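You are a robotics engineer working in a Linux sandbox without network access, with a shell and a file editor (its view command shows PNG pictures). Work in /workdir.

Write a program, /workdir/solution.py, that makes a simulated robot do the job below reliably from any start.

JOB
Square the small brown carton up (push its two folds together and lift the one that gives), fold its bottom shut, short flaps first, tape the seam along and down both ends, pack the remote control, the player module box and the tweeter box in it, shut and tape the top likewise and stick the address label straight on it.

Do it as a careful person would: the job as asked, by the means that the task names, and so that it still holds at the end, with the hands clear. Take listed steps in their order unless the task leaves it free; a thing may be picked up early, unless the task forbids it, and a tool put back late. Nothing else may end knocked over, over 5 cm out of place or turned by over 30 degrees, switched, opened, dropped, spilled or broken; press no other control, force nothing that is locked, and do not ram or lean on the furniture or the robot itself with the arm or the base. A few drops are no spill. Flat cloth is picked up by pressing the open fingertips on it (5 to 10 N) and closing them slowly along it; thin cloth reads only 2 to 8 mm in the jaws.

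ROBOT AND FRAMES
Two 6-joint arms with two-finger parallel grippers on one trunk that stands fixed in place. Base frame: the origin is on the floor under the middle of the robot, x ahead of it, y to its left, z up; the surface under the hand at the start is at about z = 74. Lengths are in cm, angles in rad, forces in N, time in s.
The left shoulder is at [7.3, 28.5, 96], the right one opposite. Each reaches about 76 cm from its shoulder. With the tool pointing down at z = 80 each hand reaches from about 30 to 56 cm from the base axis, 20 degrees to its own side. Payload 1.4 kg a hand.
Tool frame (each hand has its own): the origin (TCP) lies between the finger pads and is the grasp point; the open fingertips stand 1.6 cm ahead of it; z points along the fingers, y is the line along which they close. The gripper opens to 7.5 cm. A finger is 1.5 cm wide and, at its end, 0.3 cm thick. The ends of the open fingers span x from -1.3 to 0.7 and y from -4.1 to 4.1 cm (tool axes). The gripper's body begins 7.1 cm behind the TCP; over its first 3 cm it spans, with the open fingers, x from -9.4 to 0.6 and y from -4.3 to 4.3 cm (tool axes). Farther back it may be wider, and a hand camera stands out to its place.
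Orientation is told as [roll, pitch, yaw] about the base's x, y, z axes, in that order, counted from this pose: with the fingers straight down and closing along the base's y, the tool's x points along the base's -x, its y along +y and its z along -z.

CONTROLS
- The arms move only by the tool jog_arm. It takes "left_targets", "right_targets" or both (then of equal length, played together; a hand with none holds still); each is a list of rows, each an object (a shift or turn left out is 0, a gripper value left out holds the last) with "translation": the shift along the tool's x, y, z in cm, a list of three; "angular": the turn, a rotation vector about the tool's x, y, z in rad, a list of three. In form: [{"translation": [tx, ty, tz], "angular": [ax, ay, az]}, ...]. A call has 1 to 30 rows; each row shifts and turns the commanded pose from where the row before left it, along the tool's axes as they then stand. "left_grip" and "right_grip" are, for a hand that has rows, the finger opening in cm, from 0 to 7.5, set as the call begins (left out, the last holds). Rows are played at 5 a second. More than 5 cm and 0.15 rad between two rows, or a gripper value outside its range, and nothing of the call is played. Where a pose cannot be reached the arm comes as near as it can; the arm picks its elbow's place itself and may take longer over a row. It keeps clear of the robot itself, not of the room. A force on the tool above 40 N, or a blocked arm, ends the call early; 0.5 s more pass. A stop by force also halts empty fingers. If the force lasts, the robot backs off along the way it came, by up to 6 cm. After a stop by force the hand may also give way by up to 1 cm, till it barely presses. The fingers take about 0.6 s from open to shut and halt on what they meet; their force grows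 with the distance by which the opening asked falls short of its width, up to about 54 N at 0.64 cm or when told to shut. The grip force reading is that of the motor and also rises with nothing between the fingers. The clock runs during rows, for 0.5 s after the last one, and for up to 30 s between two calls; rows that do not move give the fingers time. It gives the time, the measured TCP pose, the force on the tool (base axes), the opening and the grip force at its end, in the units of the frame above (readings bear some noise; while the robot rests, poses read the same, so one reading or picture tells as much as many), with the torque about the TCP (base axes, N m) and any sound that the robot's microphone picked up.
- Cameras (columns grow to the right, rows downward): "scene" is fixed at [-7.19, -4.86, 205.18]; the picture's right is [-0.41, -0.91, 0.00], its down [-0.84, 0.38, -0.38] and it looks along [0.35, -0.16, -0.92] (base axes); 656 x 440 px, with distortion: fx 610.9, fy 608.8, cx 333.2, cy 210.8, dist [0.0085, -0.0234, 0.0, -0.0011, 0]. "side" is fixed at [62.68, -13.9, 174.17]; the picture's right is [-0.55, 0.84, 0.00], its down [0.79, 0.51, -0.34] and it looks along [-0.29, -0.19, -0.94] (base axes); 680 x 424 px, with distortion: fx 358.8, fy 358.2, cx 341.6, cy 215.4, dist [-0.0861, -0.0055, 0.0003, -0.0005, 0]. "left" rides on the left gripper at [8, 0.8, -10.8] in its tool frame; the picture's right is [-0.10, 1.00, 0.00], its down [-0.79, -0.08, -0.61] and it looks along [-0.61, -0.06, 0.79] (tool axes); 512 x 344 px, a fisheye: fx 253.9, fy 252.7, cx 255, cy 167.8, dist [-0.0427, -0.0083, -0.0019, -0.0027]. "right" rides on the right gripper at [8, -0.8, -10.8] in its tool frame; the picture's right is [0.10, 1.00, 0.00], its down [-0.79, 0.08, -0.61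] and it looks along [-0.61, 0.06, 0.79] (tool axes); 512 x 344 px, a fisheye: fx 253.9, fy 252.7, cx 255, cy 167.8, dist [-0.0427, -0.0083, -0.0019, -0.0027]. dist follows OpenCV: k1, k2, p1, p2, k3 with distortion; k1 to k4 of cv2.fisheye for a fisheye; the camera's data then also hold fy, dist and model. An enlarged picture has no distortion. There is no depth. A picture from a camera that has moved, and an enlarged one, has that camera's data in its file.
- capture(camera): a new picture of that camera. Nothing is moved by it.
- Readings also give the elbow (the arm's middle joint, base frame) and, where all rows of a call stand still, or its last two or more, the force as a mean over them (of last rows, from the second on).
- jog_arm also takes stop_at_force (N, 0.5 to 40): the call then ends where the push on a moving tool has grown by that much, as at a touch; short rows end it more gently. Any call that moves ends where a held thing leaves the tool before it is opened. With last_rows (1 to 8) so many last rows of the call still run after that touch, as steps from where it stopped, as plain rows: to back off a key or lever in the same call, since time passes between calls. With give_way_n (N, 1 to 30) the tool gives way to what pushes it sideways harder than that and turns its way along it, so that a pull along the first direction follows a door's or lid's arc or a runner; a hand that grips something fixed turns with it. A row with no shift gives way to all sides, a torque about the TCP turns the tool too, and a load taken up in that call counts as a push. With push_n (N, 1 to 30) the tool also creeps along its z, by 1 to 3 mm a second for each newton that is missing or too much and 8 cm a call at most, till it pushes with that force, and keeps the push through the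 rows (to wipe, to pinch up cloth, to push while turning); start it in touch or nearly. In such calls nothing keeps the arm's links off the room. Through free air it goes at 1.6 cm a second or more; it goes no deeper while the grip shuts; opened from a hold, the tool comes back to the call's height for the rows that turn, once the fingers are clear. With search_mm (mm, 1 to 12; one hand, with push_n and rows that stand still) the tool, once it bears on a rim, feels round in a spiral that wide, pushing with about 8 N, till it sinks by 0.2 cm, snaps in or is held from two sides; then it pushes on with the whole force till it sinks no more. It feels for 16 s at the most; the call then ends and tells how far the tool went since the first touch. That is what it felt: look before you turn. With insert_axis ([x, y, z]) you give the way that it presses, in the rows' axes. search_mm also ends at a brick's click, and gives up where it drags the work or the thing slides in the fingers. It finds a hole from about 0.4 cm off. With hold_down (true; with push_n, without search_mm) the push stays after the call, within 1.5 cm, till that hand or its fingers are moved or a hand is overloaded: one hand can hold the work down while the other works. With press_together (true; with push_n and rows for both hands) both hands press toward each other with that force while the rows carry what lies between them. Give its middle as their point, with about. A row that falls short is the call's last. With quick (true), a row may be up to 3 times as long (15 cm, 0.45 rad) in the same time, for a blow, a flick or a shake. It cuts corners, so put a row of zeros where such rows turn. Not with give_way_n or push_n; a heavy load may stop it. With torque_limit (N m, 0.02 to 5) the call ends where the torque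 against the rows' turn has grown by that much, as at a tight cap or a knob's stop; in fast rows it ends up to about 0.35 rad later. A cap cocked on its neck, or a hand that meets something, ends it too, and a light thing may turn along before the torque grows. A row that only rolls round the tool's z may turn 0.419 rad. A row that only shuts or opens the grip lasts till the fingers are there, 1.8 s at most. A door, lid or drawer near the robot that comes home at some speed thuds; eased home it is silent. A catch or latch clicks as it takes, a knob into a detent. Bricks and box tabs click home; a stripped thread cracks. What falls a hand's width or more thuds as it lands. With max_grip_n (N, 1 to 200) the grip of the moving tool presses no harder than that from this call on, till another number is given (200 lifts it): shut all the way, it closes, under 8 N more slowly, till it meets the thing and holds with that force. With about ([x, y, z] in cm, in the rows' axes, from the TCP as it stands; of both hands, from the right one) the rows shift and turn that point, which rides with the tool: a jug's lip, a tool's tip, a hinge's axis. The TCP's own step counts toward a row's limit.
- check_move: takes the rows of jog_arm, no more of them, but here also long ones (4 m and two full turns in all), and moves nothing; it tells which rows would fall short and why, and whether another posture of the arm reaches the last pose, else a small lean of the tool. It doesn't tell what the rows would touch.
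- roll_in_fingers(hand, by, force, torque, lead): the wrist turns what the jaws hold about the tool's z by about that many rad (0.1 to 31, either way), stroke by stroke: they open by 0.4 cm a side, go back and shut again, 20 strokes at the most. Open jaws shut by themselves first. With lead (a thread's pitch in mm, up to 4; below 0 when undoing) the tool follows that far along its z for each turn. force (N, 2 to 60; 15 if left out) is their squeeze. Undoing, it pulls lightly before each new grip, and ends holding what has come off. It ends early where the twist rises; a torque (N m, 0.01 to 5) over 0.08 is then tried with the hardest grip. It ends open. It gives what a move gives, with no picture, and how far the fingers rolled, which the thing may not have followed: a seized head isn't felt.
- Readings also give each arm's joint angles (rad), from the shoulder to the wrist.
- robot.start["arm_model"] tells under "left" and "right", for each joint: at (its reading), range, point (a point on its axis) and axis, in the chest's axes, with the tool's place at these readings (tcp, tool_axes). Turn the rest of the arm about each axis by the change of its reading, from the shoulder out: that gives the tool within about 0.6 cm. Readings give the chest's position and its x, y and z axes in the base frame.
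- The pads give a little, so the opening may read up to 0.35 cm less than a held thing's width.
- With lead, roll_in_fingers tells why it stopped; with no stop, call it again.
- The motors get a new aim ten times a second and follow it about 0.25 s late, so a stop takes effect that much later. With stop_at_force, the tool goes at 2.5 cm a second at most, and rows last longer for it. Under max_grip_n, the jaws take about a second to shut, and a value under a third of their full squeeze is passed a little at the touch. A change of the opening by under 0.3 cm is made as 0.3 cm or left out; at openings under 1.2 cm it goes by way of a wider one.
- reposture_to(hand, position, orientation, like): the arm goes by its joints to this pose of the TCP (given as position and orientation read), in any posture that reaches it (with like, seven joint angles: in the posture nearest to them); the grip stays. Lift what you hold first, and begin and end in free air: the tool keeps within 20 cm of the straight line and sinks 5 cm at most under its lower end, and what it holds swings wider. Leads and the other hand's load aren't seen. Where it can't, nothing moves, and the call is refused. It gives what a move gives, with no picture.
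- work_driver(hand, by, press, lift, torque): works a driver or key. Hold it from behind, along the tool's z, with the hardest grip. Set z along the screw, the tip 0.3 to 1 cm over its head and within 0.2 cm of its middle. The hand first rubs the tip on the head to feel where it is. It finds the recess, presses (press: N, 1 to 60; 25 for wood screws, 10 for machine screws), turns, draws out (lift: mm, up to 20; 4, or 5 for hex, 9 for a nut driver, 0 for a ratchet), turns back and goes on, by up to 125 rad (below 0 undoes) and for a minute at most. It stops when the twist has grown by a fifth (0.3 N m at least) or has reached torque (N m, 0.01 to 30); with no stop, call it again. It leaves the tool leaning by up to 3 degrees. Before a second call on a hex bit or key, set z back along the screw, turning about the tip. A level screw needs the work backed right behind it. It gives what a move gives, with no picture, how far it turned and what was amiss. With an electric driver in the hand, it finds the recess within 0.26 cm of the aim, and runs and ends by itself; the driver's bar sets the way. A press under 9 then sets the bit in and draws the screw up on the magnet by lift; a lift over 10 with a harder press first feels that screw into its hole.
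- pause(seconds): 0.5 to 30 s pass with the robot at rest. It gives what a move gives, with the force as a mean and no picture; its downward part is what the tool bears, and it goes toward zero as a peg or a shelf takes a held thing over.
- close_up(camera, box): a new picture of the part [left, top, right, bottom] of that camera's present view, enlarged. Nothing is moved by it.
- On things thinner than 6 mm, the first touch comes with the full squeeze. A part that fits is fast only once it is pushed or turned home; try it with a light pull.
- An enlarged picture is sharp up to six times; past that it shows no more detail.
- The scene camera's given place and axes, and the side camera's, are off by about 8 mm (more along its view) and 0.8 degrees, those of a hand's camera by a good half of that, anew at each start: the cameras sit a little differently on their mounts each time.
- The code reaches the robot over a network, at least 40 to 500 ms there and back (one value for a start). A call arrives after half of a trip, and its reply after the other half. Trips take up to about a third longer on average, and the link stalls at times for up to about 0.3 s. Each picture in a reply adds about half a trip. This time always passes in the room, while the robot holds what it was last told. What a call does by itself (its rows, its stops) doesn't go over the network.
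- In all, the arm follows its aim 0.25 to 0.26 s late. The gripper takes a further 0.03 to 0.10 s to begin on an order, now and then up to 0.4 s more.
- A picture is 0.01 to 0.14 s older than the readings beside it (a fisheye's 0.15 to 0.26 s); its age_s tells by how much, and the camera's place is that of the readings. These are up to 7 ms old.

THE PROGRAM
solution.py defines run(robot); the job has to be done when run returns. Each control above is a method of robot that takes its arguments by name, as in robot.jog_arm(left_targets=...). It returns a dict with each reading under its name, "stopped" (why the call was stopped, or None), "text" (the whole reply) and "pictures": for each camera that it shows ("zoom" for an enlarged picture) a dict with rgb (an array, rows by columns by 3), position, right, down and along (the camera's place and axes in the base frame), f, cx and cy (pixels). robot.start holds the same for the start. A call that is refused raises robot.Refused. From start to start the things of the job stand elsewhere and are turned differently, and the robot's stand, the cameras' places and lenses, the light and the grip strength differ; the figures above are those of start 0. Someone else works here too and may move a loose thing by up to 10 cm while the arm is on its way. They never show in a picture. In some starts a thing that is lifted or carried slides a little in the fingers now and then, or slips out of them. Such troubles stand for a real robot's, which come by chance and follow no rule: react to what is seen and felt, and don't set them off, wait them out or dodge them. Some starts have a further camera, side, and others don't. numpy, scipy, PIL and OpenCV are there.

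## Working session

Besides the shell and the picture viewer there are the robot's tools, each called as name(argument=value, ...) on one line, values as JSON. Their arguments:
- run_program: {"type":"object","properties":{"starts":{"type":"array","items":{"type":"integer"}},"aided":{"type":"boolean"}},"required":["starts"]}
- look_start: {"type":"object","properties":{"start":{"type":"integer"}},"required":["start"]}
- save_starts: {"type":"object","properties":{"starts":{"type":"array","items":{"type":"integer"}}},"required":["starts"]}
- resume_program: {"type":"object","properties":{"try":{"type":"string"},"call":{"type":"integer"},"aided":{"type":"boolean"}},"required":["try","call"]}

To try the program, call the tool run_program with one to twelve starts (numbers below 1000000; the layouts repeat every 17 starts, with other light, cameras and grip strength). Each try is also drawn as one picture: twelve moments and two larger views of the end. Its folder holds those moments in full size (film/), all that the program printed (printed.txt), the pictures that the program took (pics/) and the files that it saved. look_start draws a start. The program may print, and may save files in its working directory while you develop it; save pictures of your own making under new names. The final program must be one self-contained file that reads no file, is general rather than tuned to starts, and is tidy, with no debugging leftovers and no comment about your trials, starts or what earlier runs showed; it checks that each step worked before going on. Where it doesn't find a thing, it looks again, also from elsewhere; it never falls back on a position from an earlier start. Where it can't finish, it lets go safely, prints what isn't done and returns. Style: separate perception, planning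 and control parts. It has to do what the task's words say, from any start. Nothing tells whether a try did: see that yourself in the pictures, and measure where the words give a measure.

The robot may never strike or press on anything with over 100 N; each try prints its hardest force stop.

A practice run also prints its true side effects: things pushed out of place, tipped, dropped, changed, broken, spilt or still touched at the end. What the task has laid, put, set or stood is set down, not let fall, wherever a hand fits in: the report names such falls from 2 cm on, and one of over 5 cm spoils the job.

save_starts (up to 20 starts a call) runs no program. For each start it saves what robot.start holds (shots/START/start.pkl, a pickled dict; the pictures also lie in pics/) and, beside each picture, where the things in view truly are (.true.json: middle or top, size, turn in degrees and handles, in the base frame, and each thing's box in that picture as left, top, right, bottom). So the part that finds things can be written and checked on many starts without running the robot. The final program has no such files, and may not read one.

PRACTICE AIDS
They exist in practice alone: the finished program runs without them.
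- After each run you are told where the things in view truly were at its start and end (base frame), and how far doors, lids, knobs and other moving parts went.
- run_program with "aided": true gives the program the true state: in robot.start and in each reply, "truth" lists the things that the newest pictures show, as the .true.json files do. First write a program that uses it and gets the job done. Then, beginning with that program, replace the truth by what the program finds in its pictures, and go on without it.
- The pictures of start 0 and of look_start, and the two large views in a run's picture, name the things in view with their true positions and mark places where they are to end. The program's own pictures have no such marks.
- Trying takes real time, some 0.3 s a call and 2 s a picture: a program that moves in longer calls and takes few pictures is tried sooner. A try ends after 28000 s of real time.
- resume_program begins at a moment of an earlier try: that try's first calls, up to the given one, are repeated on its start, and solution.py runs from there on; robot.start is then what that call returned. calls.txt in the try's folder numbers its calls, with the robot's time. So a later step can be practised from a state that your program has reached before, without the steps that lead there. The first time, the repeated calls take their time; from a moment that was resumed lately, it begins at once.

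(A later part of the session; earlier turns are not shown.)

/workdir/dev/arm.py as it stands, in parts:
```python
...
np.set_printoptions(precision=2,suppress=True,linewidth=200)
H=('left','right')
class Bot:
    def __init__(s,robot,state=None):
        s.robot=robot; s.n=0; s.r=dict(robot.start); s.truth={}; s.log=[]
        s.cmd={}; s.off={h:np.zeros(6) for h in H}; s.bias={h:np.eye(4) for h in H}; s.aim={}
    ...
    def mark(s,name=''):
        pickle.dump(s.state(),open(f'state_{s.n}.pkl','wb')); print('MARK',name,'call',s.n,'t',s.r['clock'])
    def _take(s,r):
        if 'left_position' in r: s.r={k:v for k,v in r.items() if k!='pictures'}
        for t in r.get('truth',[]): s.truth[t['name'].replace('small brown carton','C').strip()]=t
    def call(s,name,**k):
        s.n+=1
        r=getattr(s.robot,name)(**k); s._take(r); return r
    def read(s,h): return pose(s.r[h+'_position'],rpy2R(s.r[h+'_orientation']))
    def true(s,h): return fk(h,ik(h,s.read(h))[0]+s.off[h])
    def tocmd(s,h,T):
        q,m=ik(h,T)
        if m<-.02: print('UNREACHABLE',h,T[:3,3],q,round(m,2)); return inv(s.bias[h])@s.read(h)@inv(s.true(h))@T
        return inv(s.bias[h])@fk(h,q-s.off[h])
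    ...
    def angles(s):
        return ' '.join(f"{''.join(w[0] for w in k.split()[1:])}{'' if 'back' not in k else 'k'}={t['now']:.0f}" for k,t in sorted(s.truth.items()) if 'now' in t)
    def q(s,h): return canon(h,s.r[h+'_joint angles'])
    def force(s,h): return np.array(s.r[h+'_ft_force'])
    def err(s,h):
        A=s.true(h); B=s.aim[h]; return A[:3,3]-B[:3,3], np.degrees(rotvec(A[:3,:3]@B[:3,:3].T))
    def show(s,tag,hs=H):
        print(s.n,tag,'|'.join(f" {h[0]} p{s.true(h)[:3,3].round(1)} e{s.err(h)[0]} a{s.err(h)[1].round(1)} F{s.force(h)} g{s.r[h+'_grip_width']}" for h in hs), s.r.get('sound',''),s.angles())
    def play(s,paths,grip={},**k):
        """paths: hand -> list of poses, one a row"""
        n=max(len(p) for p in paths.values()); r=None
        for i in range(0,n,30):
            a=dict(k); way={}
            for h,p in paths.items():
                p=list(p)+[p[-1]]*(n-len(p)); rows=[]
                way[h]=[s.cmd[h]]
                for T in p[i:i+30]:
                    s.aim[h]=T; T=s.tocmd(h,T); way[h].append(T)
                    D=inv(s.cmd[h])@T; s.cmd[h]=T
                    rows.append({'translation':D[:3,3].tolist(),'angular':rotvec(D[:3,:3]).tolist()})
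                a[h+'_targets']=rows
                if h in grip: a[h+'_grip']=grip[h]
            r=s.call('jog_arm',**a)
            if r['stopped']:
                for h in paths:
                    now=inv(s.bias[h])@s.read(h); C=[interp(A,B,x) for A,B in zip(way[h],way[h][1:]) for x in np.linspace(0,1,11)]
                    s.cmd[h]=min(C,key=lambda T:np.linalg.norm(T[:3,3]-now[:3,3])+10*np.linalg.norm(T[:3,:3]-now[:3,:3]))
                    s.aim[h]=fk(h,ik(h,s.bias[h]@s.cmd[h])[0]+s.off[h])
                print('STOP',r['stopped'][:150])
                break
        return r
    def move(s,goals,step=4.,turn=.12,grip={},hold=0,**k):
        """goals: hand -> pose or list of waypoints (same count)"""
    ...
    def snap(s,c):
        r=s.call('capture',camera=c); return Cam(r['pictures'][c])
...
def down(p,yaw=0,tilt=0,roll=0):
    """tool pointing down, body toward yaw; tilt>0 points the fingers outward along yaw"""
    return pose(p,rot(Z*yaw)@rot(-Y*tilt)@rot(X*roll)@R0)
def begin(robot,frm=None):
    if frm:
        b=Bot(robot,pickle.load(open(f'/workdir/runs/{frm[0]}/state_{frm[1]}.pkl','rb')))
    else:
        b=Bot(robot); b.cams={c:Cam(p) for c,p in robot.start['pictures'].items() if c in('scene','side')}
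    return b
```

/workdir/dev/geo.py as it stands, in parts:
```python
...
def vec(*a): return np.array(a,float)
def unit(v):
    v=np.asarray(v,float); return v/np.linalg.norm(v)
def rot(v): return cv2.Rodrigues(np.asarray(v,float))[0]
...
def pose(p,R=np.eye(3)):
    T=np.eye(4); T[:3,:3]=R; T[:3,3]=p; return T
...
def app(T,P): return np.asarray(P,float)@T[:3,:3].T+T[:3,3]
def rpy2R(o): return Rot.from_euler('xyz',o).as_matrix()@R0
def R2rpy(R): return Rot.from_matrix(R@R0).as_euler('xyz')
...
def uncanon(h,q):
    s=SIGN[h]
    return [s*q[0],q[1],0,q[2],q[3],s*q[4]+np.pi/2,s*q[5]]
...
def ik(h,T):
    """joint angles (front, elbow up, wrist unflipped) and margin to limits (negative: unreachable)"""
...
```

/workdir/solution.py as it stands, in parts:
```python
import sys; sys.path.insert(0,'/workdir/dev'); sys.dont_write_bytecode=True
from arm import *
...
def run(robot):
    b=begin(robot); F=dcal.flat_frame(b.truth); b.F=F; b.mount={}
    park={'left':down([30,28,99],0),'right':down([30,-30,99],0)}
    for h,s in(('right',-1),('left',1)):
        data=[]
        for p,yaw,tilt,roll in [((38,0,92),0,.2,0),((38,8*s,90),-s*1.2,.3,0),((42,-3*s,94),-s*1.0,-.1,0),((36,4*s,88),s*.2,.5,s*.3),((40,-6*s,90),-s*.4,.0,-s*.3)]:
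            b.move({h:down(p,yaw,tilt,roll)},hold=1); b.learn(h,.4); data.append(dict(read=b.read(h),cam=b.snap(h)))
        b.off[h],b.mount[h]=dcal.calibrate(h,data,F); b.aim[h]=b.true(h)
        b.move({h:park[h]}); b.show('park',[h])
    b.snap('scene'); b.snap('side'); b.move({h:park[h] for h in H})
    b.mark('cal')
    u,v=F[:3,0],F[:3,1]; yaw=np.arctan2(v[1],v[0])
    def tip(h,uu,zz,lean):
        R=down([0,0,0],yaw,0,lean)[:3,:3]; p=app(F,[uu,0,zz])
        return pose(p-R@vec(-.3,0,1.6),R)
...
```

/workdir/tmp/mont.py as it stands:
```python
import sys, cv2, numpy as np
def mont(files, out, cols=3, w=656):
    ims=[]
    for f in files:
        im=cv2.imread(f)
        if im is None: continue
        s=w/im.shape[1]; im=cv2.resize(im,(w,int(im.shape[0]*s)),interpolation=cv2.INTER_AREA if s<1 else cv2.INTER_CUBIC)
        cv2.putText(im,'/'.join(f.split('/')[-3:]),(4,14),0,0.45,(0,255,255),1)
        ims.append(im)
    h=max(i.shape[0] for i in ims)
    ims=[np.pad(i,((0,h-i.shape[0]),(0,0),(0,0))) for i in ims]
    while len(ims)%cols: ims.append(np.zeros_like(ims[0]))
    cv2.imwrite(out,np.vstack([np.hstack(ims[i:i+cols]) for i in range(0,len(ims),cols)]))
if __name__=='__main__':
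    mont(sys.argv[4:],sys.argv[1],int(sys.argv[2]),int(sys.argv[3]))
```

View /workdir/tmp/a.png

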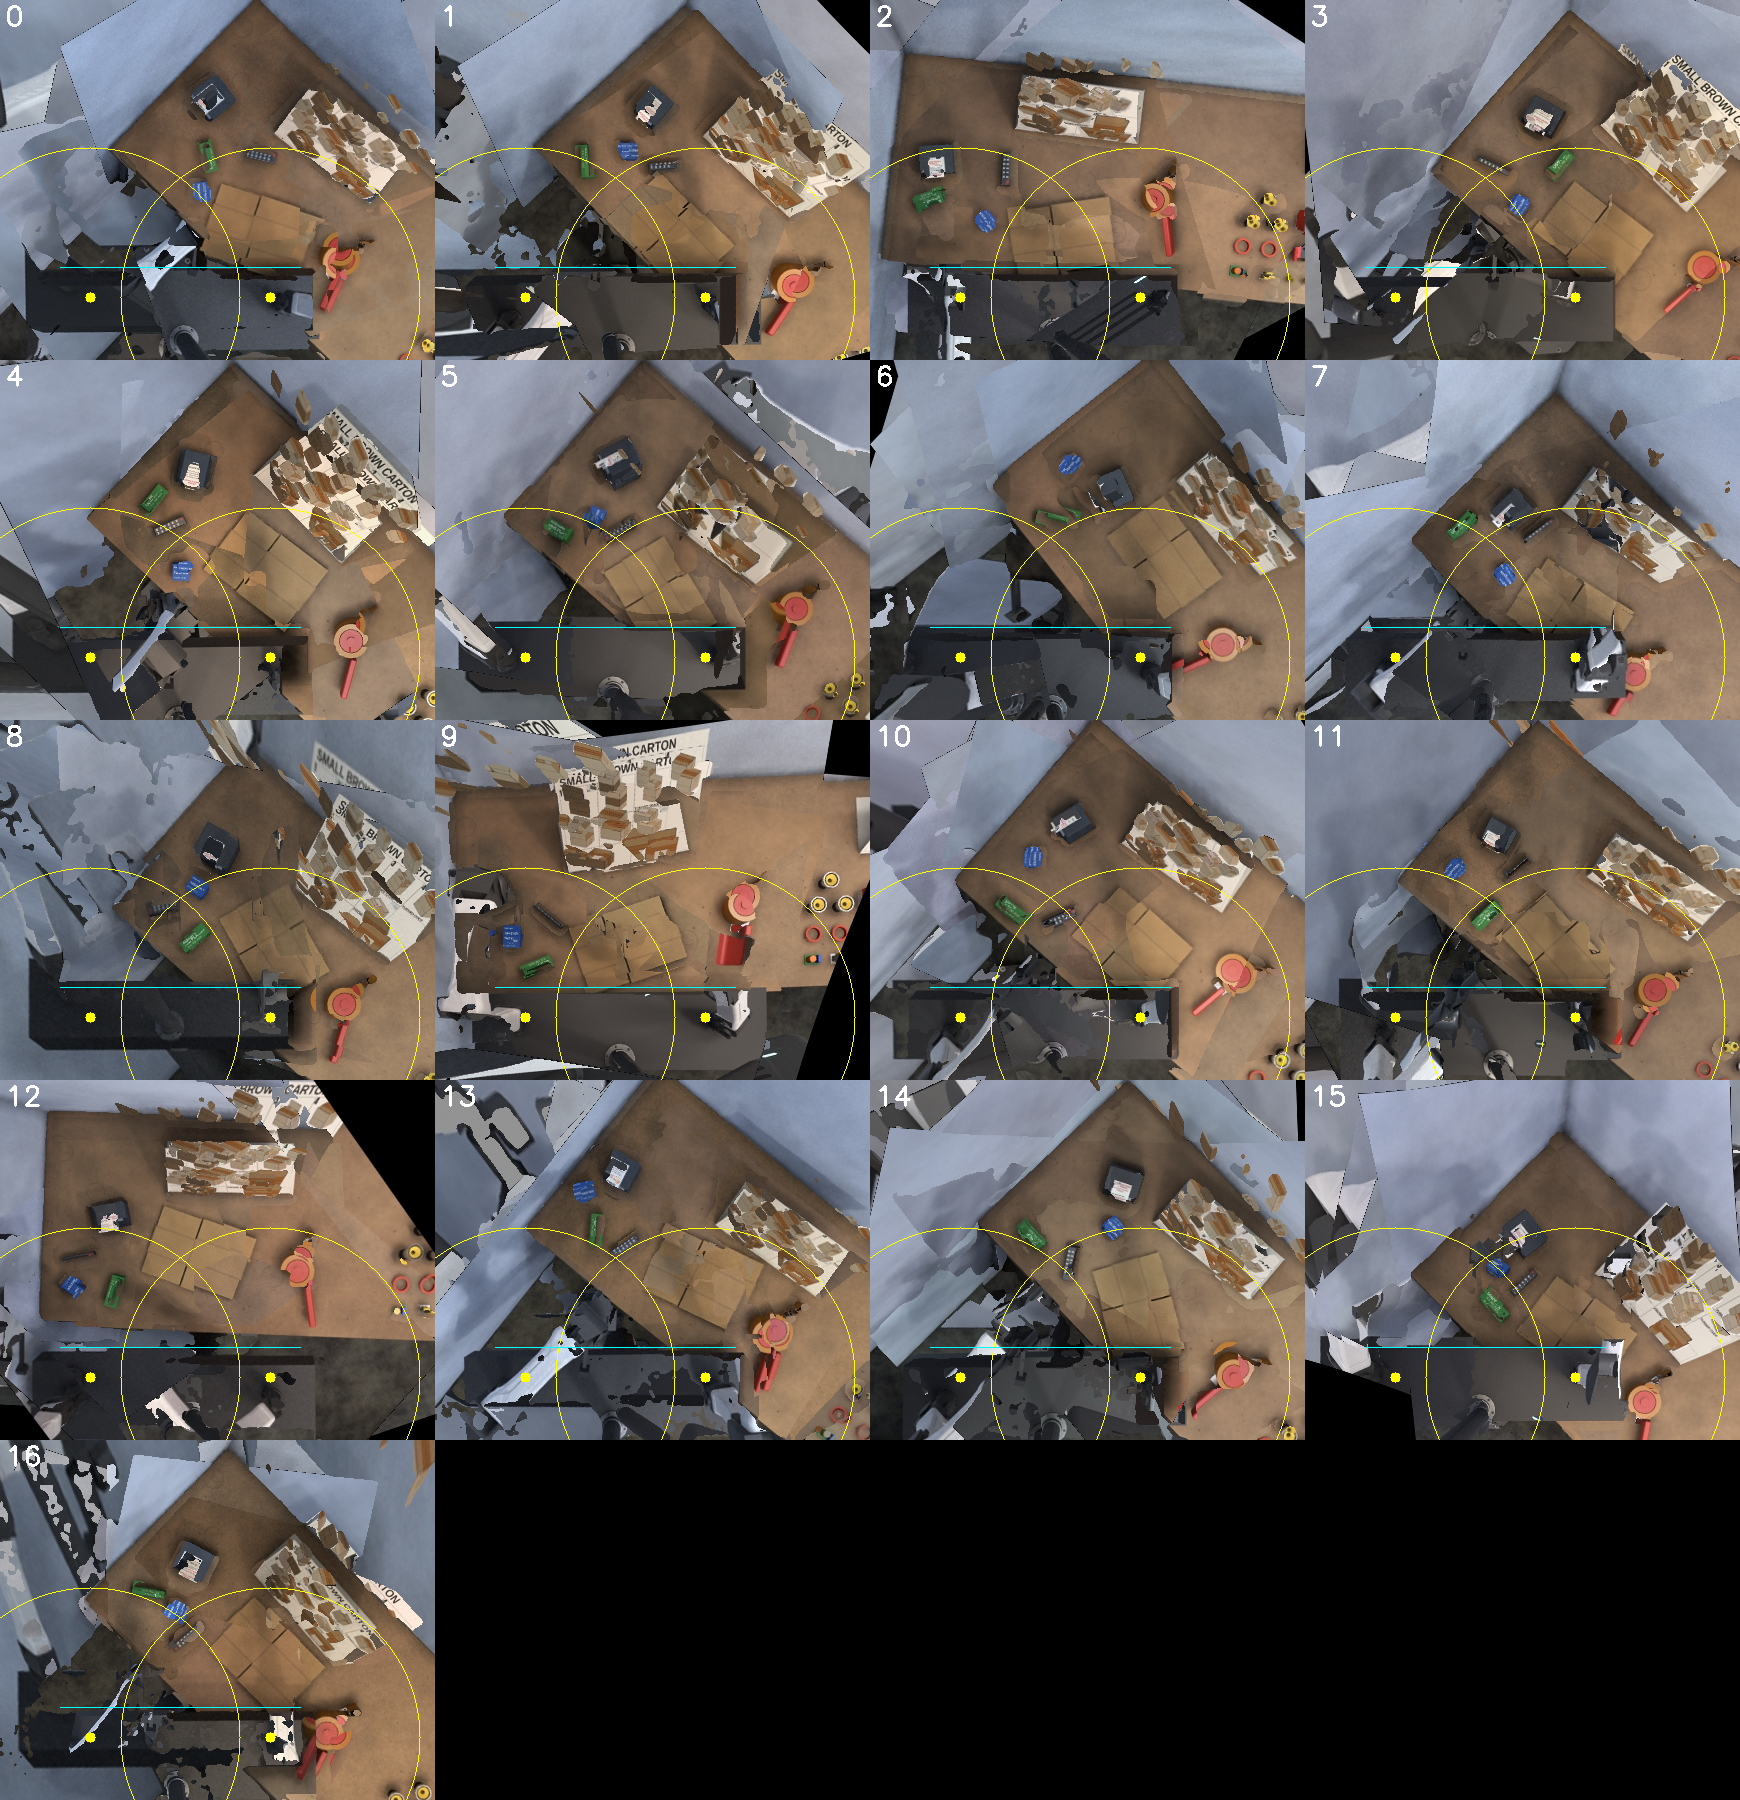

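```bash
cd /workdir; cat > dev/dry.py <<'E'
import sys,pickle,json,glob,runpy,os
sys.path.insert(0,'/workdir/dev')
from geo import *
class Fake:
    class Refused(Exception): pass
    def __init__(s,n,frm=None):
        s.start=pickle.load(open(f'/workdir/shots/{n}/start.pkl','rb')); s.start['truth']=list(pickle.load(open('/workdir/tmp/M.pkl','rb'))[n%17].values())
        if frm: s.start.update(pickle.load(open(frm,'rb'))['r'])
        s.r={k:v for k,v in s.start.items() if k!='pictures'}; s.r['stopped']=None
        s.T={h:pose(s.r[h+'_position'],rpy2R(s.r[h+'_orientation'])) for h in('left','right')}
    def rep(s):
        for h,T in s.T.items(): s.r[h+'_position']=list(T[:3,3]); s.r[h+'_orientation']=list(R2rpy(T[:3,:3])); s.r[h+'_joint angles']=uncanon(h,ik(h,T)[0])
        return dict(s.r)
    def jog_arm(s,**k):
        for h in s.T:
            for r in k.get(h+'_targets',[]):
                assert np.linalg.norm(r['translation'])<=5 and np.linalg.norm(r['angular'])<=.15,r
                s.T[h]=s.T[h]@pose(r['translation'],rot(r['angular']))
        return s.rep()
    def reposture_to(s,hand,position,orientation,like=None): s.T[hand]=pose(position,rpy2R(orientation)); return s.rep()
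    def pause(s,**k): return s.rep()
    def capture(s,camera): return {'pictures':{camera:s.start['pictures'][camera]},'stopped':None}
    def close_up(s,camera,box): return {'pictures':{'zoom':s.start['pictures'][camera]},'stopped':None}
os.makedirs('/workdir/tmp/dry',exist_ok=True); os.chdir('/workdir/tmp/dry')
import dcal; dcal.calibrate=lambda h,d,F:(np.zeros(6),np.eye(4))
import arm; arm.Bot.show=lambda *a,**k:None
g=runpy.run_path('/workdir/solution.py'); f=g.get('FROM')
g['run'](Fake(int(sys.argv[1]),f and f'/workdir/runs/{f[0]}/state_{f[1]}.pkl'))
E
python3 - <<'E'
s=open('solution.py').read()
s=s.replace("[((38,0,92),0,.2,0),((38,8*s,90),-s*1.2,.3,0),((42,-3*s,94),-s*1.0,-.1,0),((36,4*s,88),s*.2,.5,s*.3),((40,-6*s,90),-s*.4,.0,-s*.3)]","[((38,4*s,92),0,.3,0),((38,8*s,90),-s*1.2,.3,0),((40,3*s,94),-s*1.0,.2,0),((36,4*s,88),s*.2,.5,s*.3),((40,2*s,90),-s*.4,.1,-s*.3)]")
open('solution.py','w').write(s)
E
python3 dev/dry.py 12 | uniq | head -20
```

```text
MARK cal call 25 t 0.0
[(array([-0.18,  1.56,  0.24,  1.45,  0.59,  0.2 ]), np.float64(-0.28207430744538653)), (array([-0.13,  0.72,  2.05,  0.19, -0.68,  0.28]), np.float64(0.8553931438214242))]
UNREACHABLE left [51.05 15.1  83.28] [-0.16  1.4   0.24  1.6   0.53  0.18] -0.07
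UNREACHABLE left [53.68 13.49 81.32] [-0.17  1.45  0.24  1.57  0.59  0.22] -0.35
UNREACHABLE left [53.68 13.49 80.93] [-0.17  1.46  0.24  1.56  0.59  0.22] -0.34
UNREACHABLE left [53.68 13.49 80.53] [-0.17  1.47  0.24  1.56  0.59  0.22] -0.34
UNREACHABLE left [53.68 13.49 80.14] [-0.17  1.48  0.24  1.55  0.59  0.22] -0.33
UNREACHABLE left [53.68 13.49 79.74] [-0.17  1.48  0.24  1.54  0.59  0.22] -0.33
UNREACHABLE left [53.68 13.49 79.35] [-0.17  1.49  0.24  1.54  0.59  0.22] -0.33
UNREACHABLE left [53.68 13.49 78.95] [-0.17  1.5   0.24  1.53  0.59  0.22] -0.32
UNREACHABLE left [53.68 13.49 78.56] [-0.17  1.5   0.24  1.52  0.59  0.22] -0.32
UNREACHABLE left [53.68 13.49 78.16] [-0.17  1.51  0.24  1.51  0.59  0.22] -0.32
UNREACHABLE left [53.68 13.49 77.77] [-0.17  1.52  0.24  1.51  0.59  0.22] -0.32
UNREACHABLE left [53.68 13.49 77.37] [-0.17  1.53  0.24  1.5   0.59  0.22] -0.31
UNREACHABLE left [53.68 13.49 76.98] [-0.17  1.53  0.24  1.49  0.59  0.22] -0.31
UNREACHABLE left [53.68 13.49 76.58] [-0.17  1.54  0.24  1.49  0.59  0.22] -0.31
UNREACHABLE left [53.68 13.49 76.19] [-0.17  1.55  0.24  1.48  0.59  0.22] -0.31
UNREACHABLE left [53.68 13.49 75.79] [-0.17  1.56  0.24  1.47  0.59  0.22] -0.31
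UNREACHABLE left [53.68 13.49 75.4 ] [-0.17  1.56  0.24  1.46  0.59  0.22] -0.31
UNREACHABLE left [53.68 13.49 75.  ] [-0.17  1.57  0.24  1.46  0.59  0.22] -0.31
```

```bash
cd /workdir; sed -i 's/R=down(\[0,0,0\],yaw,0,lean)/R=down([0,0,0],yaw,.45,lean)/' solution.py
sed -i "s/if m<-.02: print('UNREACHABLE',h,T\[:3,3\],q,round(m,2)); return/if m<-.02:\n            if getattr(s,'warned',-1)!=s.n: print(s.n,'UNREACHABLE',h,T[:3,3],q,round(m,2)); s.warned=s.n\n            return/" dev/arm.py
python3 dev/dry.py 12 | uniq | head -12
```

```text
MARK cal call 25 t 0.0
[(array([-0.16,  1.04,  1.31,  0.47,  0.67,  0.22]), np.float64(0.7181135978031492)), (array([-0.09,  0.57,  2.48, -0.52, -0.56,  0.28]), np.float64(0.578607393083145))]
tip z [53.65 12.54 72.5 ]
tip z [ 40.65 -23.17  72.5 ]
MARK touched call 28 t 0.0
MARK square call 41 t 0.0
```

run_program(starts=[12], aided=true)

```text
start 12: the program ran to its end; ended at 91 s after 46 calls; force stops 0; side effects: pk label feed is still touched; pk label is still touched; picture: runs/007_start12/film.png
truly, at the start (base frame, cm): remote control middle [46.0, 34.4, 74.9], turned -169.0 degrees; small brown carton inside top [45.6, 2.7, 81.3], turned -110.0 degrees; player module box middle [35.8, 23.0, 75.4], turned 163.0 degrees; tweeter box middle [35.4, 35.7, 75.8], turned 145.0 degrees; address label middle [55.7, 22.3, 81.5], turned -79.0 degrees; small brown carton back bottom flap middle [37.0, -9.1, 75.1], turned to 0.0 degrees (shut 90.0, open 0.0); small brown carton right bottom flap middle [36.4, -12.1, 74.4], turned to -0.0 degrees (shut 90.0, open 0.0); small brown carton front bottom flap middle [41.7, 4.1, 74.2], turned to 0.0 degrees (shut 90.0, open 0.0); small brown carton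 left bottom flap middle [43.1, 6.8, 74.8], turned to 0.0 degrees (shut 90.0, open 0.0); small brown carton back wall middle [44.9, -11.9, 75.1], turned to 178.0 degrees (shut 90.0, open 0.0); small brown carton left wall middle [50.6, 4.1, 74.8], turned to 2.0 degrees (shut 90.0, open 0.0); label feeder middle [58.9, 22.9, 77.7], turned -79.0 degrees; small brown carton back top flap middle [52.8, -14.7, 75.1], turned to 0.0 degrees (shut 90.0, open 0.0); small brown carton front top flap middle [57.5, -1.5, 74.2], turned to 0.0 degrees (shut 90.0, open 0.0); small brown carton left top flap middle [58.2, 1.4, 74.8], turned to 0.0 degrees (shut 90.0, open 0.0); red tape gun middle [39.8, -39.8, 76.9], turned 7.0 degrees
truly, at the end (base frame, cm): small brown carton middle [49.7, 1.4, 74.2], turned -110.0 degrees; remote control middle [46.0, 34.4, 74.9], turned -169.0 degrees; small brown carton inside top [45.7, 2.8, 81.3], turned -110.0 degrees; player module box middle [35.8, 23.0, 75.4], turned 163.0 degrees; tweeter box middle [35.4, 35.7, 75.8], turned 145.0 degrees; address label middle [55.7, 22.3, 81.5], turned -79.0 degrees; small brown carton left wall middle [50.7, 4.2, 74.8], turned to 2.0 degrees (shut 90.0, open 0.0); label feeder middle [58.9, 22.9, 77.7], turned -79.0 degrees; small brown carton left bottom flap middle [43.2, 6.9, 74.8], turned to 0.0 degrees (shut 90.0, open 0.0); small brown carton left top flap middle [58.2, 1.5, 74.8], turned to 0.0 degrees (shut 90.0, open 0.0); small brown carton right wall middle [43.9, -14.6, 74.4], turned to 2.0 degrees (shut 90.0, open 0.0); small brown carton back wall middle [45.0, -11.8, 75.1], turned to 178.0 degrees (shut 90.0, open 0.0); small brown carton front bottom flap middle [41.8, 4.2, 74.2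], turned to 0.0 degrees (shut 90.0, open 0.0); small brown carton front top flap middle [57.6, -1.4, 74.2], turned to 0.0 degrees (shut 90.0, open 0.0); small brown carton right bottom flap middle [36.4, -11.9, 74.4], turned to -0.0 degrees (shut 90.0, open 0.0); small brown carton back bottom flap middle [37.1, -9.0, 75.1], turned to 0.0 degrees (shut 90.0, open 0.0)
truly, parts that move: small brown carton back bottom flap turns from 90 (shut) to 0 (open) degrees: 0 at the start, 0 to 0 on the way, 0 at the end; small brown carton right bottom flap turns from 90 (shut) to 0 (open) degrees: -0 at the start, -0 to -0 on the way, -0 at the end; small brown carton front bottom flap turns from 90 (shut) to 0 (open) degrees: 0 at the start, 0 to 0 on the way, 0 at the end; small brown carton left bottom flap turns from 90 (shut) to 0 (open) degrees: 0 at the start, 0 to 0 on the way, 0 at the end; small brown carton back wall turns from 90 (shut) to 0 (open) degrees: 178 at the start, 178 to 178 on the way, 178 at the end; small brown carton left wall turns from 90 (shut) to 0 (open) degrees: 2 at the start, 2 to 2 on the way, 2 at the end; small brown carton back top flap turns from 90 (shut) to 0 (open) degrees: 0 at the start, 0 to 0 on the way, 0 at the end; small brown carton front top flap turns from 90 (shut) to 0 (open) degrees: 0 at the start, 0 to 0 on the way, 0 at the end
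.23  0.01  0.14] a[-0.1 -0.1  0.5] F[-1.2 -1.1  0.3] g0.0  bbfk=0 btfk=0 bwk=178 fbf=0 ftf=0 lbf=0 ltf=0 lw=2 rbf=-0
32 push  l p[53.8 12.5 79.2] e[1.19 0.19 3.79] a[-1.5 -2.   0.6] F[ 0.2  2.  11.7] g0.0| r p[ 40.  -22.   75.4] e[-0.16  0.05  0.17] a[ 0.  -0.2  0.5] F[-1.   0.   1.7] g0.0  bbfk=0 btfk=0 bwk=178 fbf=0 ftf=0 lbf=0 ltf=0 lw=2 rbf=-0 rw=2
33 push  l p[53.8 12.5 79.2] e[1.19 0.19 3.8 ] a[-1.5 -2.   0.6] F[-1.   2.1 10.8] g0.0| r p[ 40.1 -21.7  75.5] e[-0.21  0.   -0.02] a[ 0.  -0.   0.5] F[-1.1 -1.1  0.6] g0.0  bbfk=0 btfk=0 bwk=178 fbf=0 ftf=0 lbf=0 ltf=0 lw=2 rbf=-0 rw=2
34 push  l p[53.9 12.5 79.2] e[1.2  0.19 3.8 ] a[-1.5 -2.   0.6] F[-0.5  1.3 10.7] g0.0| r p[ 40.2 -21.6  75.9] e[-0.21 -0.07 -0.27] a[-0.2  0.1  0.2] F[-0.4  0.  -1.7] g0.0  bbfk=0 btfk=0 bwk=178 fbf=0 ftf=0 lbf=0 ltf=0 lw=2 rbf=-0 rw=2
35 push  l p[53.7 12.  78.8] e[ 1.02 -0.28  3.45] a[-2.2 -1.8  0.2] F[-0.9  1.   8.5] g0.0| r p[ 40.3 -21.3  77. ] e[-0.15  0.02 -0.15] a[ 0.  -0.1  0.5] F[ 0.4 -0.6 -1.2] g0.0  bbfk=0 btfk=0 bwk=178 fbf=0 ftf=0 lbf=0 ltf=0 lw=2 rbf=-0 rw=2
38 arc 20  l p[53.7 12.  78.8] e[ 1.02 -0.28  3.45] a[-2.2 -1.8  0.2] F[-0.7  0.6  9.1] g0.0| r p[ 40.5 -20.4  79.1] e[-0.28  0.03 -0.21] a[ 0.  -0.1  0.5] F[-1.   0.5 -0.7] g0.0  bbfk=0 btfk=0 bwk=178 fbf=0 ftf=0 lbf=0 ltf=0 lw=2 rbf=-0 rtf=-0 rw=2
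39 arc 40  l p[53.7 12.  78.8] e[ 1.02 -0.29  3.45] a[-2.3 -1.8  0.2] F[0.  0.9 8.5] g0.0| r p[ 41.4 -18.3  83.1] e[-0.16  0.09 -0.22] a[0.  0.  0.4] F[-0.1  0.  -1.8] g0.0  bbfk=0 btfk=0 bwk=178 fbf=0 ftf=0 lbf=0 ltf=0 lw=2 rbf=-0 rtf=-0 rw=2
40 arc 60  l p[53.7 12.  78.8] e[ 1.01 -0.29  3.45] a[-2.3 -1.8  0.2] F[-1.3  1.2  8.9] g0.0| r p[ 42.4 -15.3  86. ] e[-0.28 -0.07 -0.32] a[ 0.1 -0.   0.5] F[ 0.5  0.1 -0.7] g0.0  bbfk=0 btfk=0 bwk=178 fbf=0 ftf=0 lbf=0 ltf=0 lw=2 rbf=-0 rtf=-0 rw=2
41 arc 90  l p[53.7 12.  78.8] e[ 1.01 -0.29  3.44] a[-2.3 -1.8  0.2] F[-0.4  0.7  7.9] g0.0| r p[44.7 -9.2 88.4] e[-0.2  0.   0.1] a[ 0.3 -0.4  0.6] F[-1.3 -1.4  0.9] g0.0  bbfk=0 btfk=0 bwk=178 fbf=0 ftf=0 lbf=0 ltf=0 lw=2 rbf=-0 rtf=-0 rw=2
MARK square call 41 t 74.0
44 released  l p[53.7 12.  78.8] e[ 1.01 -0.3   3.44] a[-2.3 -1.8  0.1] F[0.  1.6 7.9] g0.0| r p[ 42.4 -16.2  88.9] e[ 0.09  0.13 -0.04] a[-0.2 -0.2  0.2] F[2.7 0.4 0. ] g0.0  bbfk=0 btfk=0 bwk=178 fbf=0 ftf=0 lbf=0 ltf=0 lw=2 rbf=-0 rtf=-0 rw=2
45 waited  r p[ 42.4 -16.2  88.9] e[ 0.09  0.13 -0.04] a[-0.2 -0.2  0.2] F[ 1.7  0.8 -0.9] g0.0  bbfk=0 btfk=0 bwk=178 fbf=0 ftf=0 lbf=0 ltf=0 lw=2 rbf=-0 rtf=-0 rw=2
```

```bash
cd /workdir; r=$(ls -d runs/* | tail -1); echo $r; head -16 $r/printed.txt | cut -c1-260
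```

```text
runs/007_start12
right cal [ 0.52 -0.08  0.04 -0.97  0.29 -3.43] [-0.25 -0.21 -0.26] [ 0.13 -0.62 -0.01] res 0.57 492
11 park  r p[ 30.1 -29.9  98.8] e[ 0.07  0.13 -0.18] a[-0.1 -0.1 -0.1] F[ 1.7  0.8 -1.1] g7.5  bbfk=0 btfk=0 bwk=178 fbf=0 ftf=0 lbf=0 ltf=0 lw=2 rbf=-0
left cal [-0.32 -0.92  1.3  -2.42  1.52 -2.24] [-0.52  0.38  0.41] [-0.2  -0.8  -0.03] res 1.01 618
22 park  l p[30.3 27.9 98.9] e[ 0.34 -0.08 -0.09] a[-0.3 -0.3 -0.1] F[ 1.2 -0.2  0.5] g7.5  bbfk=0 btfk=0 bwk=178 fbf=0 ftf=0 lbf=0 ltf=0 lw=2 rbf=-0
MARK cal call 25 t 42.5
[(array([-0.16,  1.04,  1.31,  0.47,  0.67,  0.22]), np.float64(0.7181135978031492)), (array([-0.09,  0.57,  2.48, -0.52, -0.56,  0.28]), np.float64(0.578607393083145))]
26 above  l p[53.1 14.1 81.2] e[-0.03  0.46  0.11] a[0.2 0.7 0.3] F[-11.8   0.3   0.5] g0.0| r p[ 39.6 -23.8  81. ] e[0.02 0.07 0.  ] a[-0.2 -0.3  0.3] F[0.5 0.7 2.9] g0.0  bbfk=0 btfk=0 bwk=178 fbf=0 ftf=0 lbf=0 ltf=0 lw=2 rbf=-0
STOP stopped in row 2 (left hand): the force on the tool changed by as much as was asked; the commanded pose now lies on the row's line, as far along as th
27 touch  l p[53.2 13.9 81.2] e[0.08 0.21 0.15] a[0.2 0.5 0.1] F[-2.4 -0.6 -0.2] g0.0  bbfk=0 btfk=0 bwk=178 fbf=0 ftf=0 lbf=0 ltf=0 lw=2 rbf=-0
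tip z [53.73 12.76 80.14]
STOP stopped in row 16 (right hand): the force on the tool changed by as much as was asked; the commanded pose now lies on the row's line, as far along as 
28 touch  r p[ 39.6 -23.7  75.5] e[ 0.02  0.12 -0.02] a[-0.2 -0.3  0.4] F[ 0.5 -0.2 -0.7] g0.0  bbfk=0 btfk=0 bwk=178 fbf=0 ftf=0 lbf=0 ltf=0 lw=2 rbf=-0
tip z [ 40.67 -23.04  74.54]
MARK touched call 28 t 50.7
29 near  l p[53.8 12.5 79.1] e[1.18 0.18 3.76] a[-1.4 -1.8  0.6] F[-5.1  3.5 12.9] g0.0| r p[ 39.8 -22.5  75.4] e[-0.23  0.01  0.14] a[-0.1 -0.1  0.5] F[-1.2 -1.1  0.3] g0.0  bbfk=0 btfk=0 bwk=178 fbf=0 ftf=0 lbf=0 ltf=0 lw=2 rbf=-0
32 push  l p[53.8 12.5 79.2] e[1.19 0.19 3.79] a[-1.5 -2.   0.6] F[ 0.2  2.  11.7] g0.0| r p[ 40.  -22.   75.4] e[-0.16  0.05  0.17] a[ 0.  -0.2  0.5] F[-1.   0.   1.7] g0.0  bbfk=0 btfk=0 bwk=178 fbf=0 ftf=0 lbf=0 ltf=0 lw=2 rbf=-0 rw=2
```

```bash
cd /workdir; python3 - <<'E'
s=open('dev/arm.py').read()
s=s.replace("H=('left','right')\n","""H=('left','right')
import builtins
def print(*a): builtins.print(*a,file=open('log.txt','a'))
""",1)
s=s.replace("""        return ' '.join(f"{''.join(w[0] for w in k.split()[1:])}{'' if 'back' not in k else 'k'}={t['now']:.0f}" for k,t in sorted(s.truth.items()) if 'now' in t)""",
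"""        nm=lambda k:''.join('K' if w=='back' else w[0].upper() if i==0 else w[0] for i,w in enumerate(k.split()[1:3]))
        return ' '.join(f"{nm(k)}={t['now']:.0f}" for k,t in sorted(s.truth.items()) if 'now' in t and k in s.fresh and abs(t['now'])>.6 and 'back wall' not in k)""")
s=s.replace("        for t in r.get('truth',[]): s.truth[t['name'].replace('small brown carton','C').strip()]=t","        s.fresh={t['name'].replace('small brown carton','C').strip():t for t in r.get('truth',[])}; s.truth.update(s.fresh)")
s=s.replace("""e{s.err(h)[0]} a{s.err(h)[1].round(1)} F{s.force(h)} g{s.r[h+'_grip_width']}\"""","""e{s.err(h)[0].round(1)} a{np.linalg.norm(s.err(h)[1]):.1f} F{s.force(h).round()} g{s.r[h+'_grip_width']:.1f}\"""")
s=s.replace("print('STOP',r['stopped'][:150])","print('STOP',r['stopped'][:90])")
open('dev/arm.py','w').write(s)
s=open('dev/dry.py').read()
s=s.replace("import arm; ","import arm; arm.print=print; ")
open('dev/dry.py','w').write(s)
E
cat > dev/last.sh <<'E'
#!/bin/bash
r=$(ls -d /workdir/runs/* | sort -V | tail -1); echo $r; cat $r/log.txt | sed 's/\.\]/]/g; s/\. / /g; s/  */ /g; s/\[ /[/g; s/ \]/]/g' | cut -c1-${1:-220}
E
cat > dev/pics.sh <<'E'
#!/bin/bash
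# montage of the last run's pictures: cols width [first] [count]
r=$(ls -d /workdir/runs/* | sort -V | tail -1); python3 /workdir/tmp/mont.py /workdir/tmp/a.png $1 $2 $(ls $r/pics/*.png | grep -v /000_ | tail -n +${3:-1} | head -${4:-12})
E
chmod +x dev/*.sh
cat > solution.py <<'E'
import sys; sys.path.insert(0,'/workdir/dev'); sys.dont_write_bytecode=True
from arm import *
FROM=('007_start12',25)
def run(robot):
    b=begin(robot,FROM); F=b.F
    h='right'; c=app(F,[7,0,1.2]); y0=-.35+np.pi/2
    b.move({h:down(c+[0,0,6],y0,.1)}); b.move({h:down(c+[0,0,.4],y0,.1)},step=1); b.show('pressed',[h])
    c2=vec(35,-6,75.2)
    b.move({h:down(c2+[0,0,.4],y0+.35,.1)},step=1); b.show('dragged',[h]); b.move({h:down(c2+[0,-10,12],0,.1)})
    b.snap('scene')
    t=b.truth['C back wall']; ax=np.array(t['axis']); v=-unit([ax[0],ax[1],0]); u=np.cross(v,Z)
    F=pose(vec(*t['centre'][:2],74)-14*u,np.column_stack([u,v,Z])); b.F=F; print(F[:3,3],u)
    b.mark('dragged')
    yaw=np.arctan2(v[1],v[0])
    def tip(h,uu,zz,lean):
        R=down([0,0,0],yaw,.0,lean)[:3,:3]; p=app(F,[uu,0,zz])
        return pose(p-R@vec(-.3,0,1.6),R)
    b.move({'left':tip('left',-12,8,-.6),'right':tip('right',26,8,.7)},grip={h:0 for h in H}); b.show('above')
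    b.move({'left':tip('left',-11.5,.0,-.6),'right':tip('right',25.5,.1,.7)},step=1); b.show('near')
    b.move({'left':tip('left',-10,.0,-.6),'right':tip('right',24,.1,.7)},step=.4); b.show('near')
    b.snap('left'); b.snap('right')
    for uu,zz in((23.3,.3),(22.5,.5),(22,1.2),(22,2.2)):
        b.move({'right':tip('right',uu,zz,.7)},step=.3,hold=1); b.show('push')
    b.snap('right'); b.snap('scene')
    for th in (20,40,60,90):
        t0=np.radians(th)
        b.move({'right':tip('right',10+12.3*np.cos(t0)+.4*np.sin(t0),.3+12.3*np.sin(t0)-.4*np.cos(t0),.7)},step=.7,hold=1); b.show(f'arc {th}')
    b.mark('square')
    b.snap('right'); b.snap('scene')
    b.move({'right':tip('right',20,13,.7)},step=.7,hold=5); b.show('released')
    b.call('pause',seconds=10); b.show('waited',['right'])
    b.snap('scene')
E
python3 dev/dry.py 12
```

```text
[49.66  1.27 74.  ] [-0.34 -0.94  0.  ]
MARK dragged call 30 t 42.5
30 UNREACHABLE left [50.8  15.31 85.28] [-0.16  1.36  0.24  1.64  0.52  0.17] -0.1
31 UNREACHABLE left [53.75 13.45 82.43] [-0.17  1.43  0.24  1.59  0.59  0.22] -0.36
32 UNREACHABLE left [53.47 12.68 75.32] [-0.18  1.56  0.24  1.45  0.59  0.2 ] -0.29
MARK square call 45 t 42.5
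```

resume_program(try="007_start12", call=25, aided=true)

```text
start 12: the program ran to its end; ended at 100 s after 25 calls; force stops 0; side effects: pk carton is still touched; picture: runs/008_start12/film.png
truly, at the start (base frame, cm): remote control middle [46.0, 34.4, 74.9], turned -169.0 degrees; small brown carton inside top [45.6, 2.7, 81.3], turned -110.0 degrees; player module box middle [35.8, 23.0, 75.4], turned 163.0 degrees; tweeter box middle [35.4, 35.7, 75.8], turned 145.0 degrees; address label middle [55.7, 22.3, 81.5], turned -79.0 degrees; small brown carton back bottom flap middle [37.0, -9.1, 75.1], turned to 0.0 degrees (shut 90.0, open 0.0); small brown carton right bottom flap middle [36.4, -12.1, 74.4], turned to -0.0 degrees (shut 90.0, open 0.0); small brown carton front bottom flap middle [41.7, 4.1, 74.2], turned to 0.0 degrees (shut 90.0, open 0.0); small brown carton left bottom flap middle [43.1, 6.8, 74.8], turned to 0.0 degrees (shut 90.0, open 0.0); small brown carton back wall middle [44.9, -11.9, 75.1], turned to 178.0 degrees (shut 90.0, open 0.0); small brown carton left wall middle [50.6, 4.1, 74.8], turned to 2.0 degrees (shut 90.0, open 0.0); label feeder middle [58.9, 22.9, 77.7], turned -79.0 degrees; small brown carton back top flap middle [52.8, -14.7, 75.1], turned to 0.0 degrees (shut 90.0, open 0.0); small brown carton front top flap middle [57.5, -1.5, 74.2], turned to 0.0 degrees (shut 90.0, open 0.0); small brown carton left top flap middle [58.2, 1.4, 74.8], turned to 0.0 degrees (shut 90.0, open 0.0); red tape gun middle [39.8, -39.8, 76.9], turned 7.0 degrees
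truly, at the end (base frame, cm): small brown carton middle [40.1, 1.2, 74.2], turned -109.0 degrees; remote control middle [46.0, 34.4, 74.9], turned -169.0 degrees; small brown carton inside top [36.1, 2.5, 81.3], turned -109.0 degrees; player module box middle [35.8, 23.0, 75.4], turned 163.0 degrees; tweeter box middle [35.4, 35.7, 75.8], turned 145.0 degrees; address label middle [55.7, 22.3, 81.5], turned -79.0 degrees; small brown carton left wall middle [41.1, 4.0, 74.8], turned to 2.0 degrees (shut 90.0, open 0.0); small brown carton left bottom flap middle [33.5, 6.6, 74.8], turned to 0.0 degrees (shut 90.0, open 0.0); small brown carton left top flap middle [48.6, 1.4, 74.8], turned to 0.0 degrees (shut 90.0, open 0.0); small brown carton front bottom flap middle [32.2, 3.9, 74.2], turned to 0.1 degrees (shut 90.0, open 0.0); small brown carton front top flap middle [48.0, -1.5, 74.2], turned to 0.0 degrees (shut 90.0, open 0.0); small brown carton right wall middle [34.6, -14.9, 74.4], turned to 2.0 degrees (shut 90.0, open 0.0); small brown carton back wall middle [35.6, -12.1, 75.1], turned to 178.0 degrees (shut 90.0, open 0.0); small brown carton right bottom flap middle [27.0, -12.3, 74.4], turned to -0.1 degrees (shut 90.0, open 0.0); small brown carton right top flap middle [42.2, -17.5, 74.4], turned to -0.0 degrees (shut 90.0, open 0.0); small brown carton back bottom flap middle [27.6, -9.4, 75.0], turned to 0.5 degrees (shut 90.0, open 0.0)
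truly, parts that move: small brown carton back bottom flap turns from 90 (shut) to 0 (open) degrees: 0 at the start, 0 to 0.5 on the way, 0.5 at the end; small brown carton right bottom flap turns from 90 (shut) to 0 (open) degrees: -0 at the start, -0.1 to -0 on the way, -0.1 at the end; small brown carton front bottom flap turns from 90 (shut) to 0 (open) degrees: 0 at the start, 0 to 0.1 on the way, 0.1 at the end; small brown carton left bottom flap turns from 90 (shut) to 0 (open) degrees: 0 at the start, 0 to 0 on the way, 0 at the end; small brown carton back wall turns from 90 (shut) to 0 (open) degrees: 178 at the start, 178 to 178 on the way, 178 at the end; small brown carton left wall turns from 90 (shut) to 0 (open) degrees: 2 at the start, 2 to 2 on the way, 2 at the end; small brown carton back top flap turns from 90 (shut) to 0 (open) degrees: 0 at the start, 0 to 0 on the way, 0 at the end; small brown carton front top flap turns from 90 (shut) to 0 (open) degrees: 0 at the start, 0 to 0 on the way, 0 at the end
```

```bash
cd /workdir; dev/last.sh; dev/pics.sh 4 450
```

```text
/workdir/runs/008_start12
27 pressed r p[47.3 -5.1 77] e[0.2 0.2 1.4] a0.5 F[2 -0 6] g7.5 Lw=2
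28 dragged r p[38 -4.5 77.4] e[3 1.5 1.8] a7.2 F[5 1 4] g7.5 Lw=2
[39.57 -0.53 74] [-0.32 -0.95 0]
MARK dragged call 30 t 55.1
31 above l p[43.2 12 83.2] e[-0.2 0.2 -0.2] a1.0 F[-2 1 -0] g0.0| r p[30.7 -26.2 83] e[0.1 -0.1 -0.2] a0.5 F[1 1 2] g0.0 Lw=2
32 near l p[43.5 11.4 75.7] e[0.3 0.1 0.4] a0.5 F[-1 1 3] g0.0| r p[30.9 -25.8 75.2] e[0.1 -0.2 -0.2] a0.3 F[-1 -1 0] g0.0 Lw=2
33 near l p[43.5 10.8 75.7] e[0.8 0.9 0.4] a1.1 F[6 2 2] g0.0| r p[31.5 -24.2 75.2] e[0.2 -0.1 -0.1] a0.3 F[0 -1 0] g0.0 Lw=2
36 push l p[43.5 10.8 75.7] e[0.8 0.9 0.4] a1.0 F[4 3 2] g0.0| r p[31.5 -23.6 75.2] e[-0 -0.1 -0.3] a0.5 F[0 -2 -1] g0.0 Lw=2 Rw=2
37 push l p[43.5 10.8 75.7] e[0.8 0.9 0.4] a1.0 F[2 3 3] g0.0| r p[31.7 -22.8 75.4] e[-0 -0.1 -0.4] a0.5 F[1 -1 -1] g0.0 Lw=2 Rw=2
38 push l p[43.5 10.8 75.7] e[0.8 0.9 0.4] a1.0 F[3 3 2] g0.0| r p[32 -22.4 76] e[0.1 -0.2 -0.4] a0.1 F[0 -2 -2] g0.0 Lw=2 Rw=2
39 push l p[43.5 10.8 75.7] e[0.8 0.9 0.4] a1.0 F[3 3 2] g0.0| r p[32 -22.4 77.1] e[0.1 -0.1 -0.3] a0.3 F[4 -1 -5] g0.0 Lw=2 Rw=2
42 arc 20 l p[43.5 10.8 75.7] e[0.8 0.9 0.4] a1.0 F[3 3 2] g0.0| r p[32 -22.1 79] e[-0.1 -0.1 -0.4] a0.3 F[-0 0 -1] g0.0 Lw=2 Rw=2
43 arc 40 l p[43.5 10.8 75.7] e[0.8 0.9 0.4] a1.0 F[4 2 3] g0.0| r p[32.7 -20 82.8] e[0 0 -0.3] a0.6 F[0 -0 -1] g0.0 Lw=2 Rw=2
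44 arc 60 l p[43.5 10.8 75.7] e[0.8 0.9 0.4] a1.0 F[4 3 3] g0.0| r p[33.7 -17.1 85.7] e[-0 -0.1 -0.3] a0.4 F[-0 0 -2] g0.0 Lw=2 Rw=2
45 arc 90 l p[43.5 10.8 75.7] e[0.8 0.9 0.4] a1.0 F[3 3 3] g0.0| r p[35.6 -11.4 87.7] e[-0.1 -0.1 -0.1] a0.4 F[-2 -0 -1] g0.0 Lw=2 Rw=2
MARK square call 45 t 82.1
48 released l p[43.5 10.8 75.7] e[0.8 0.9 0.4] a1.0 F[3 3 2] g0.0| r p[32.9 -20.5 87.9] e[0.3 -0.1 -0.4] a0.4 F[2 0 0] g0.0 Lw=2
49 waited r p[32.9 -20.5 87.9] e[0.3 -0.1 -0.4] a0.4 F[2 1 -0] g0.0 Lw=2
```

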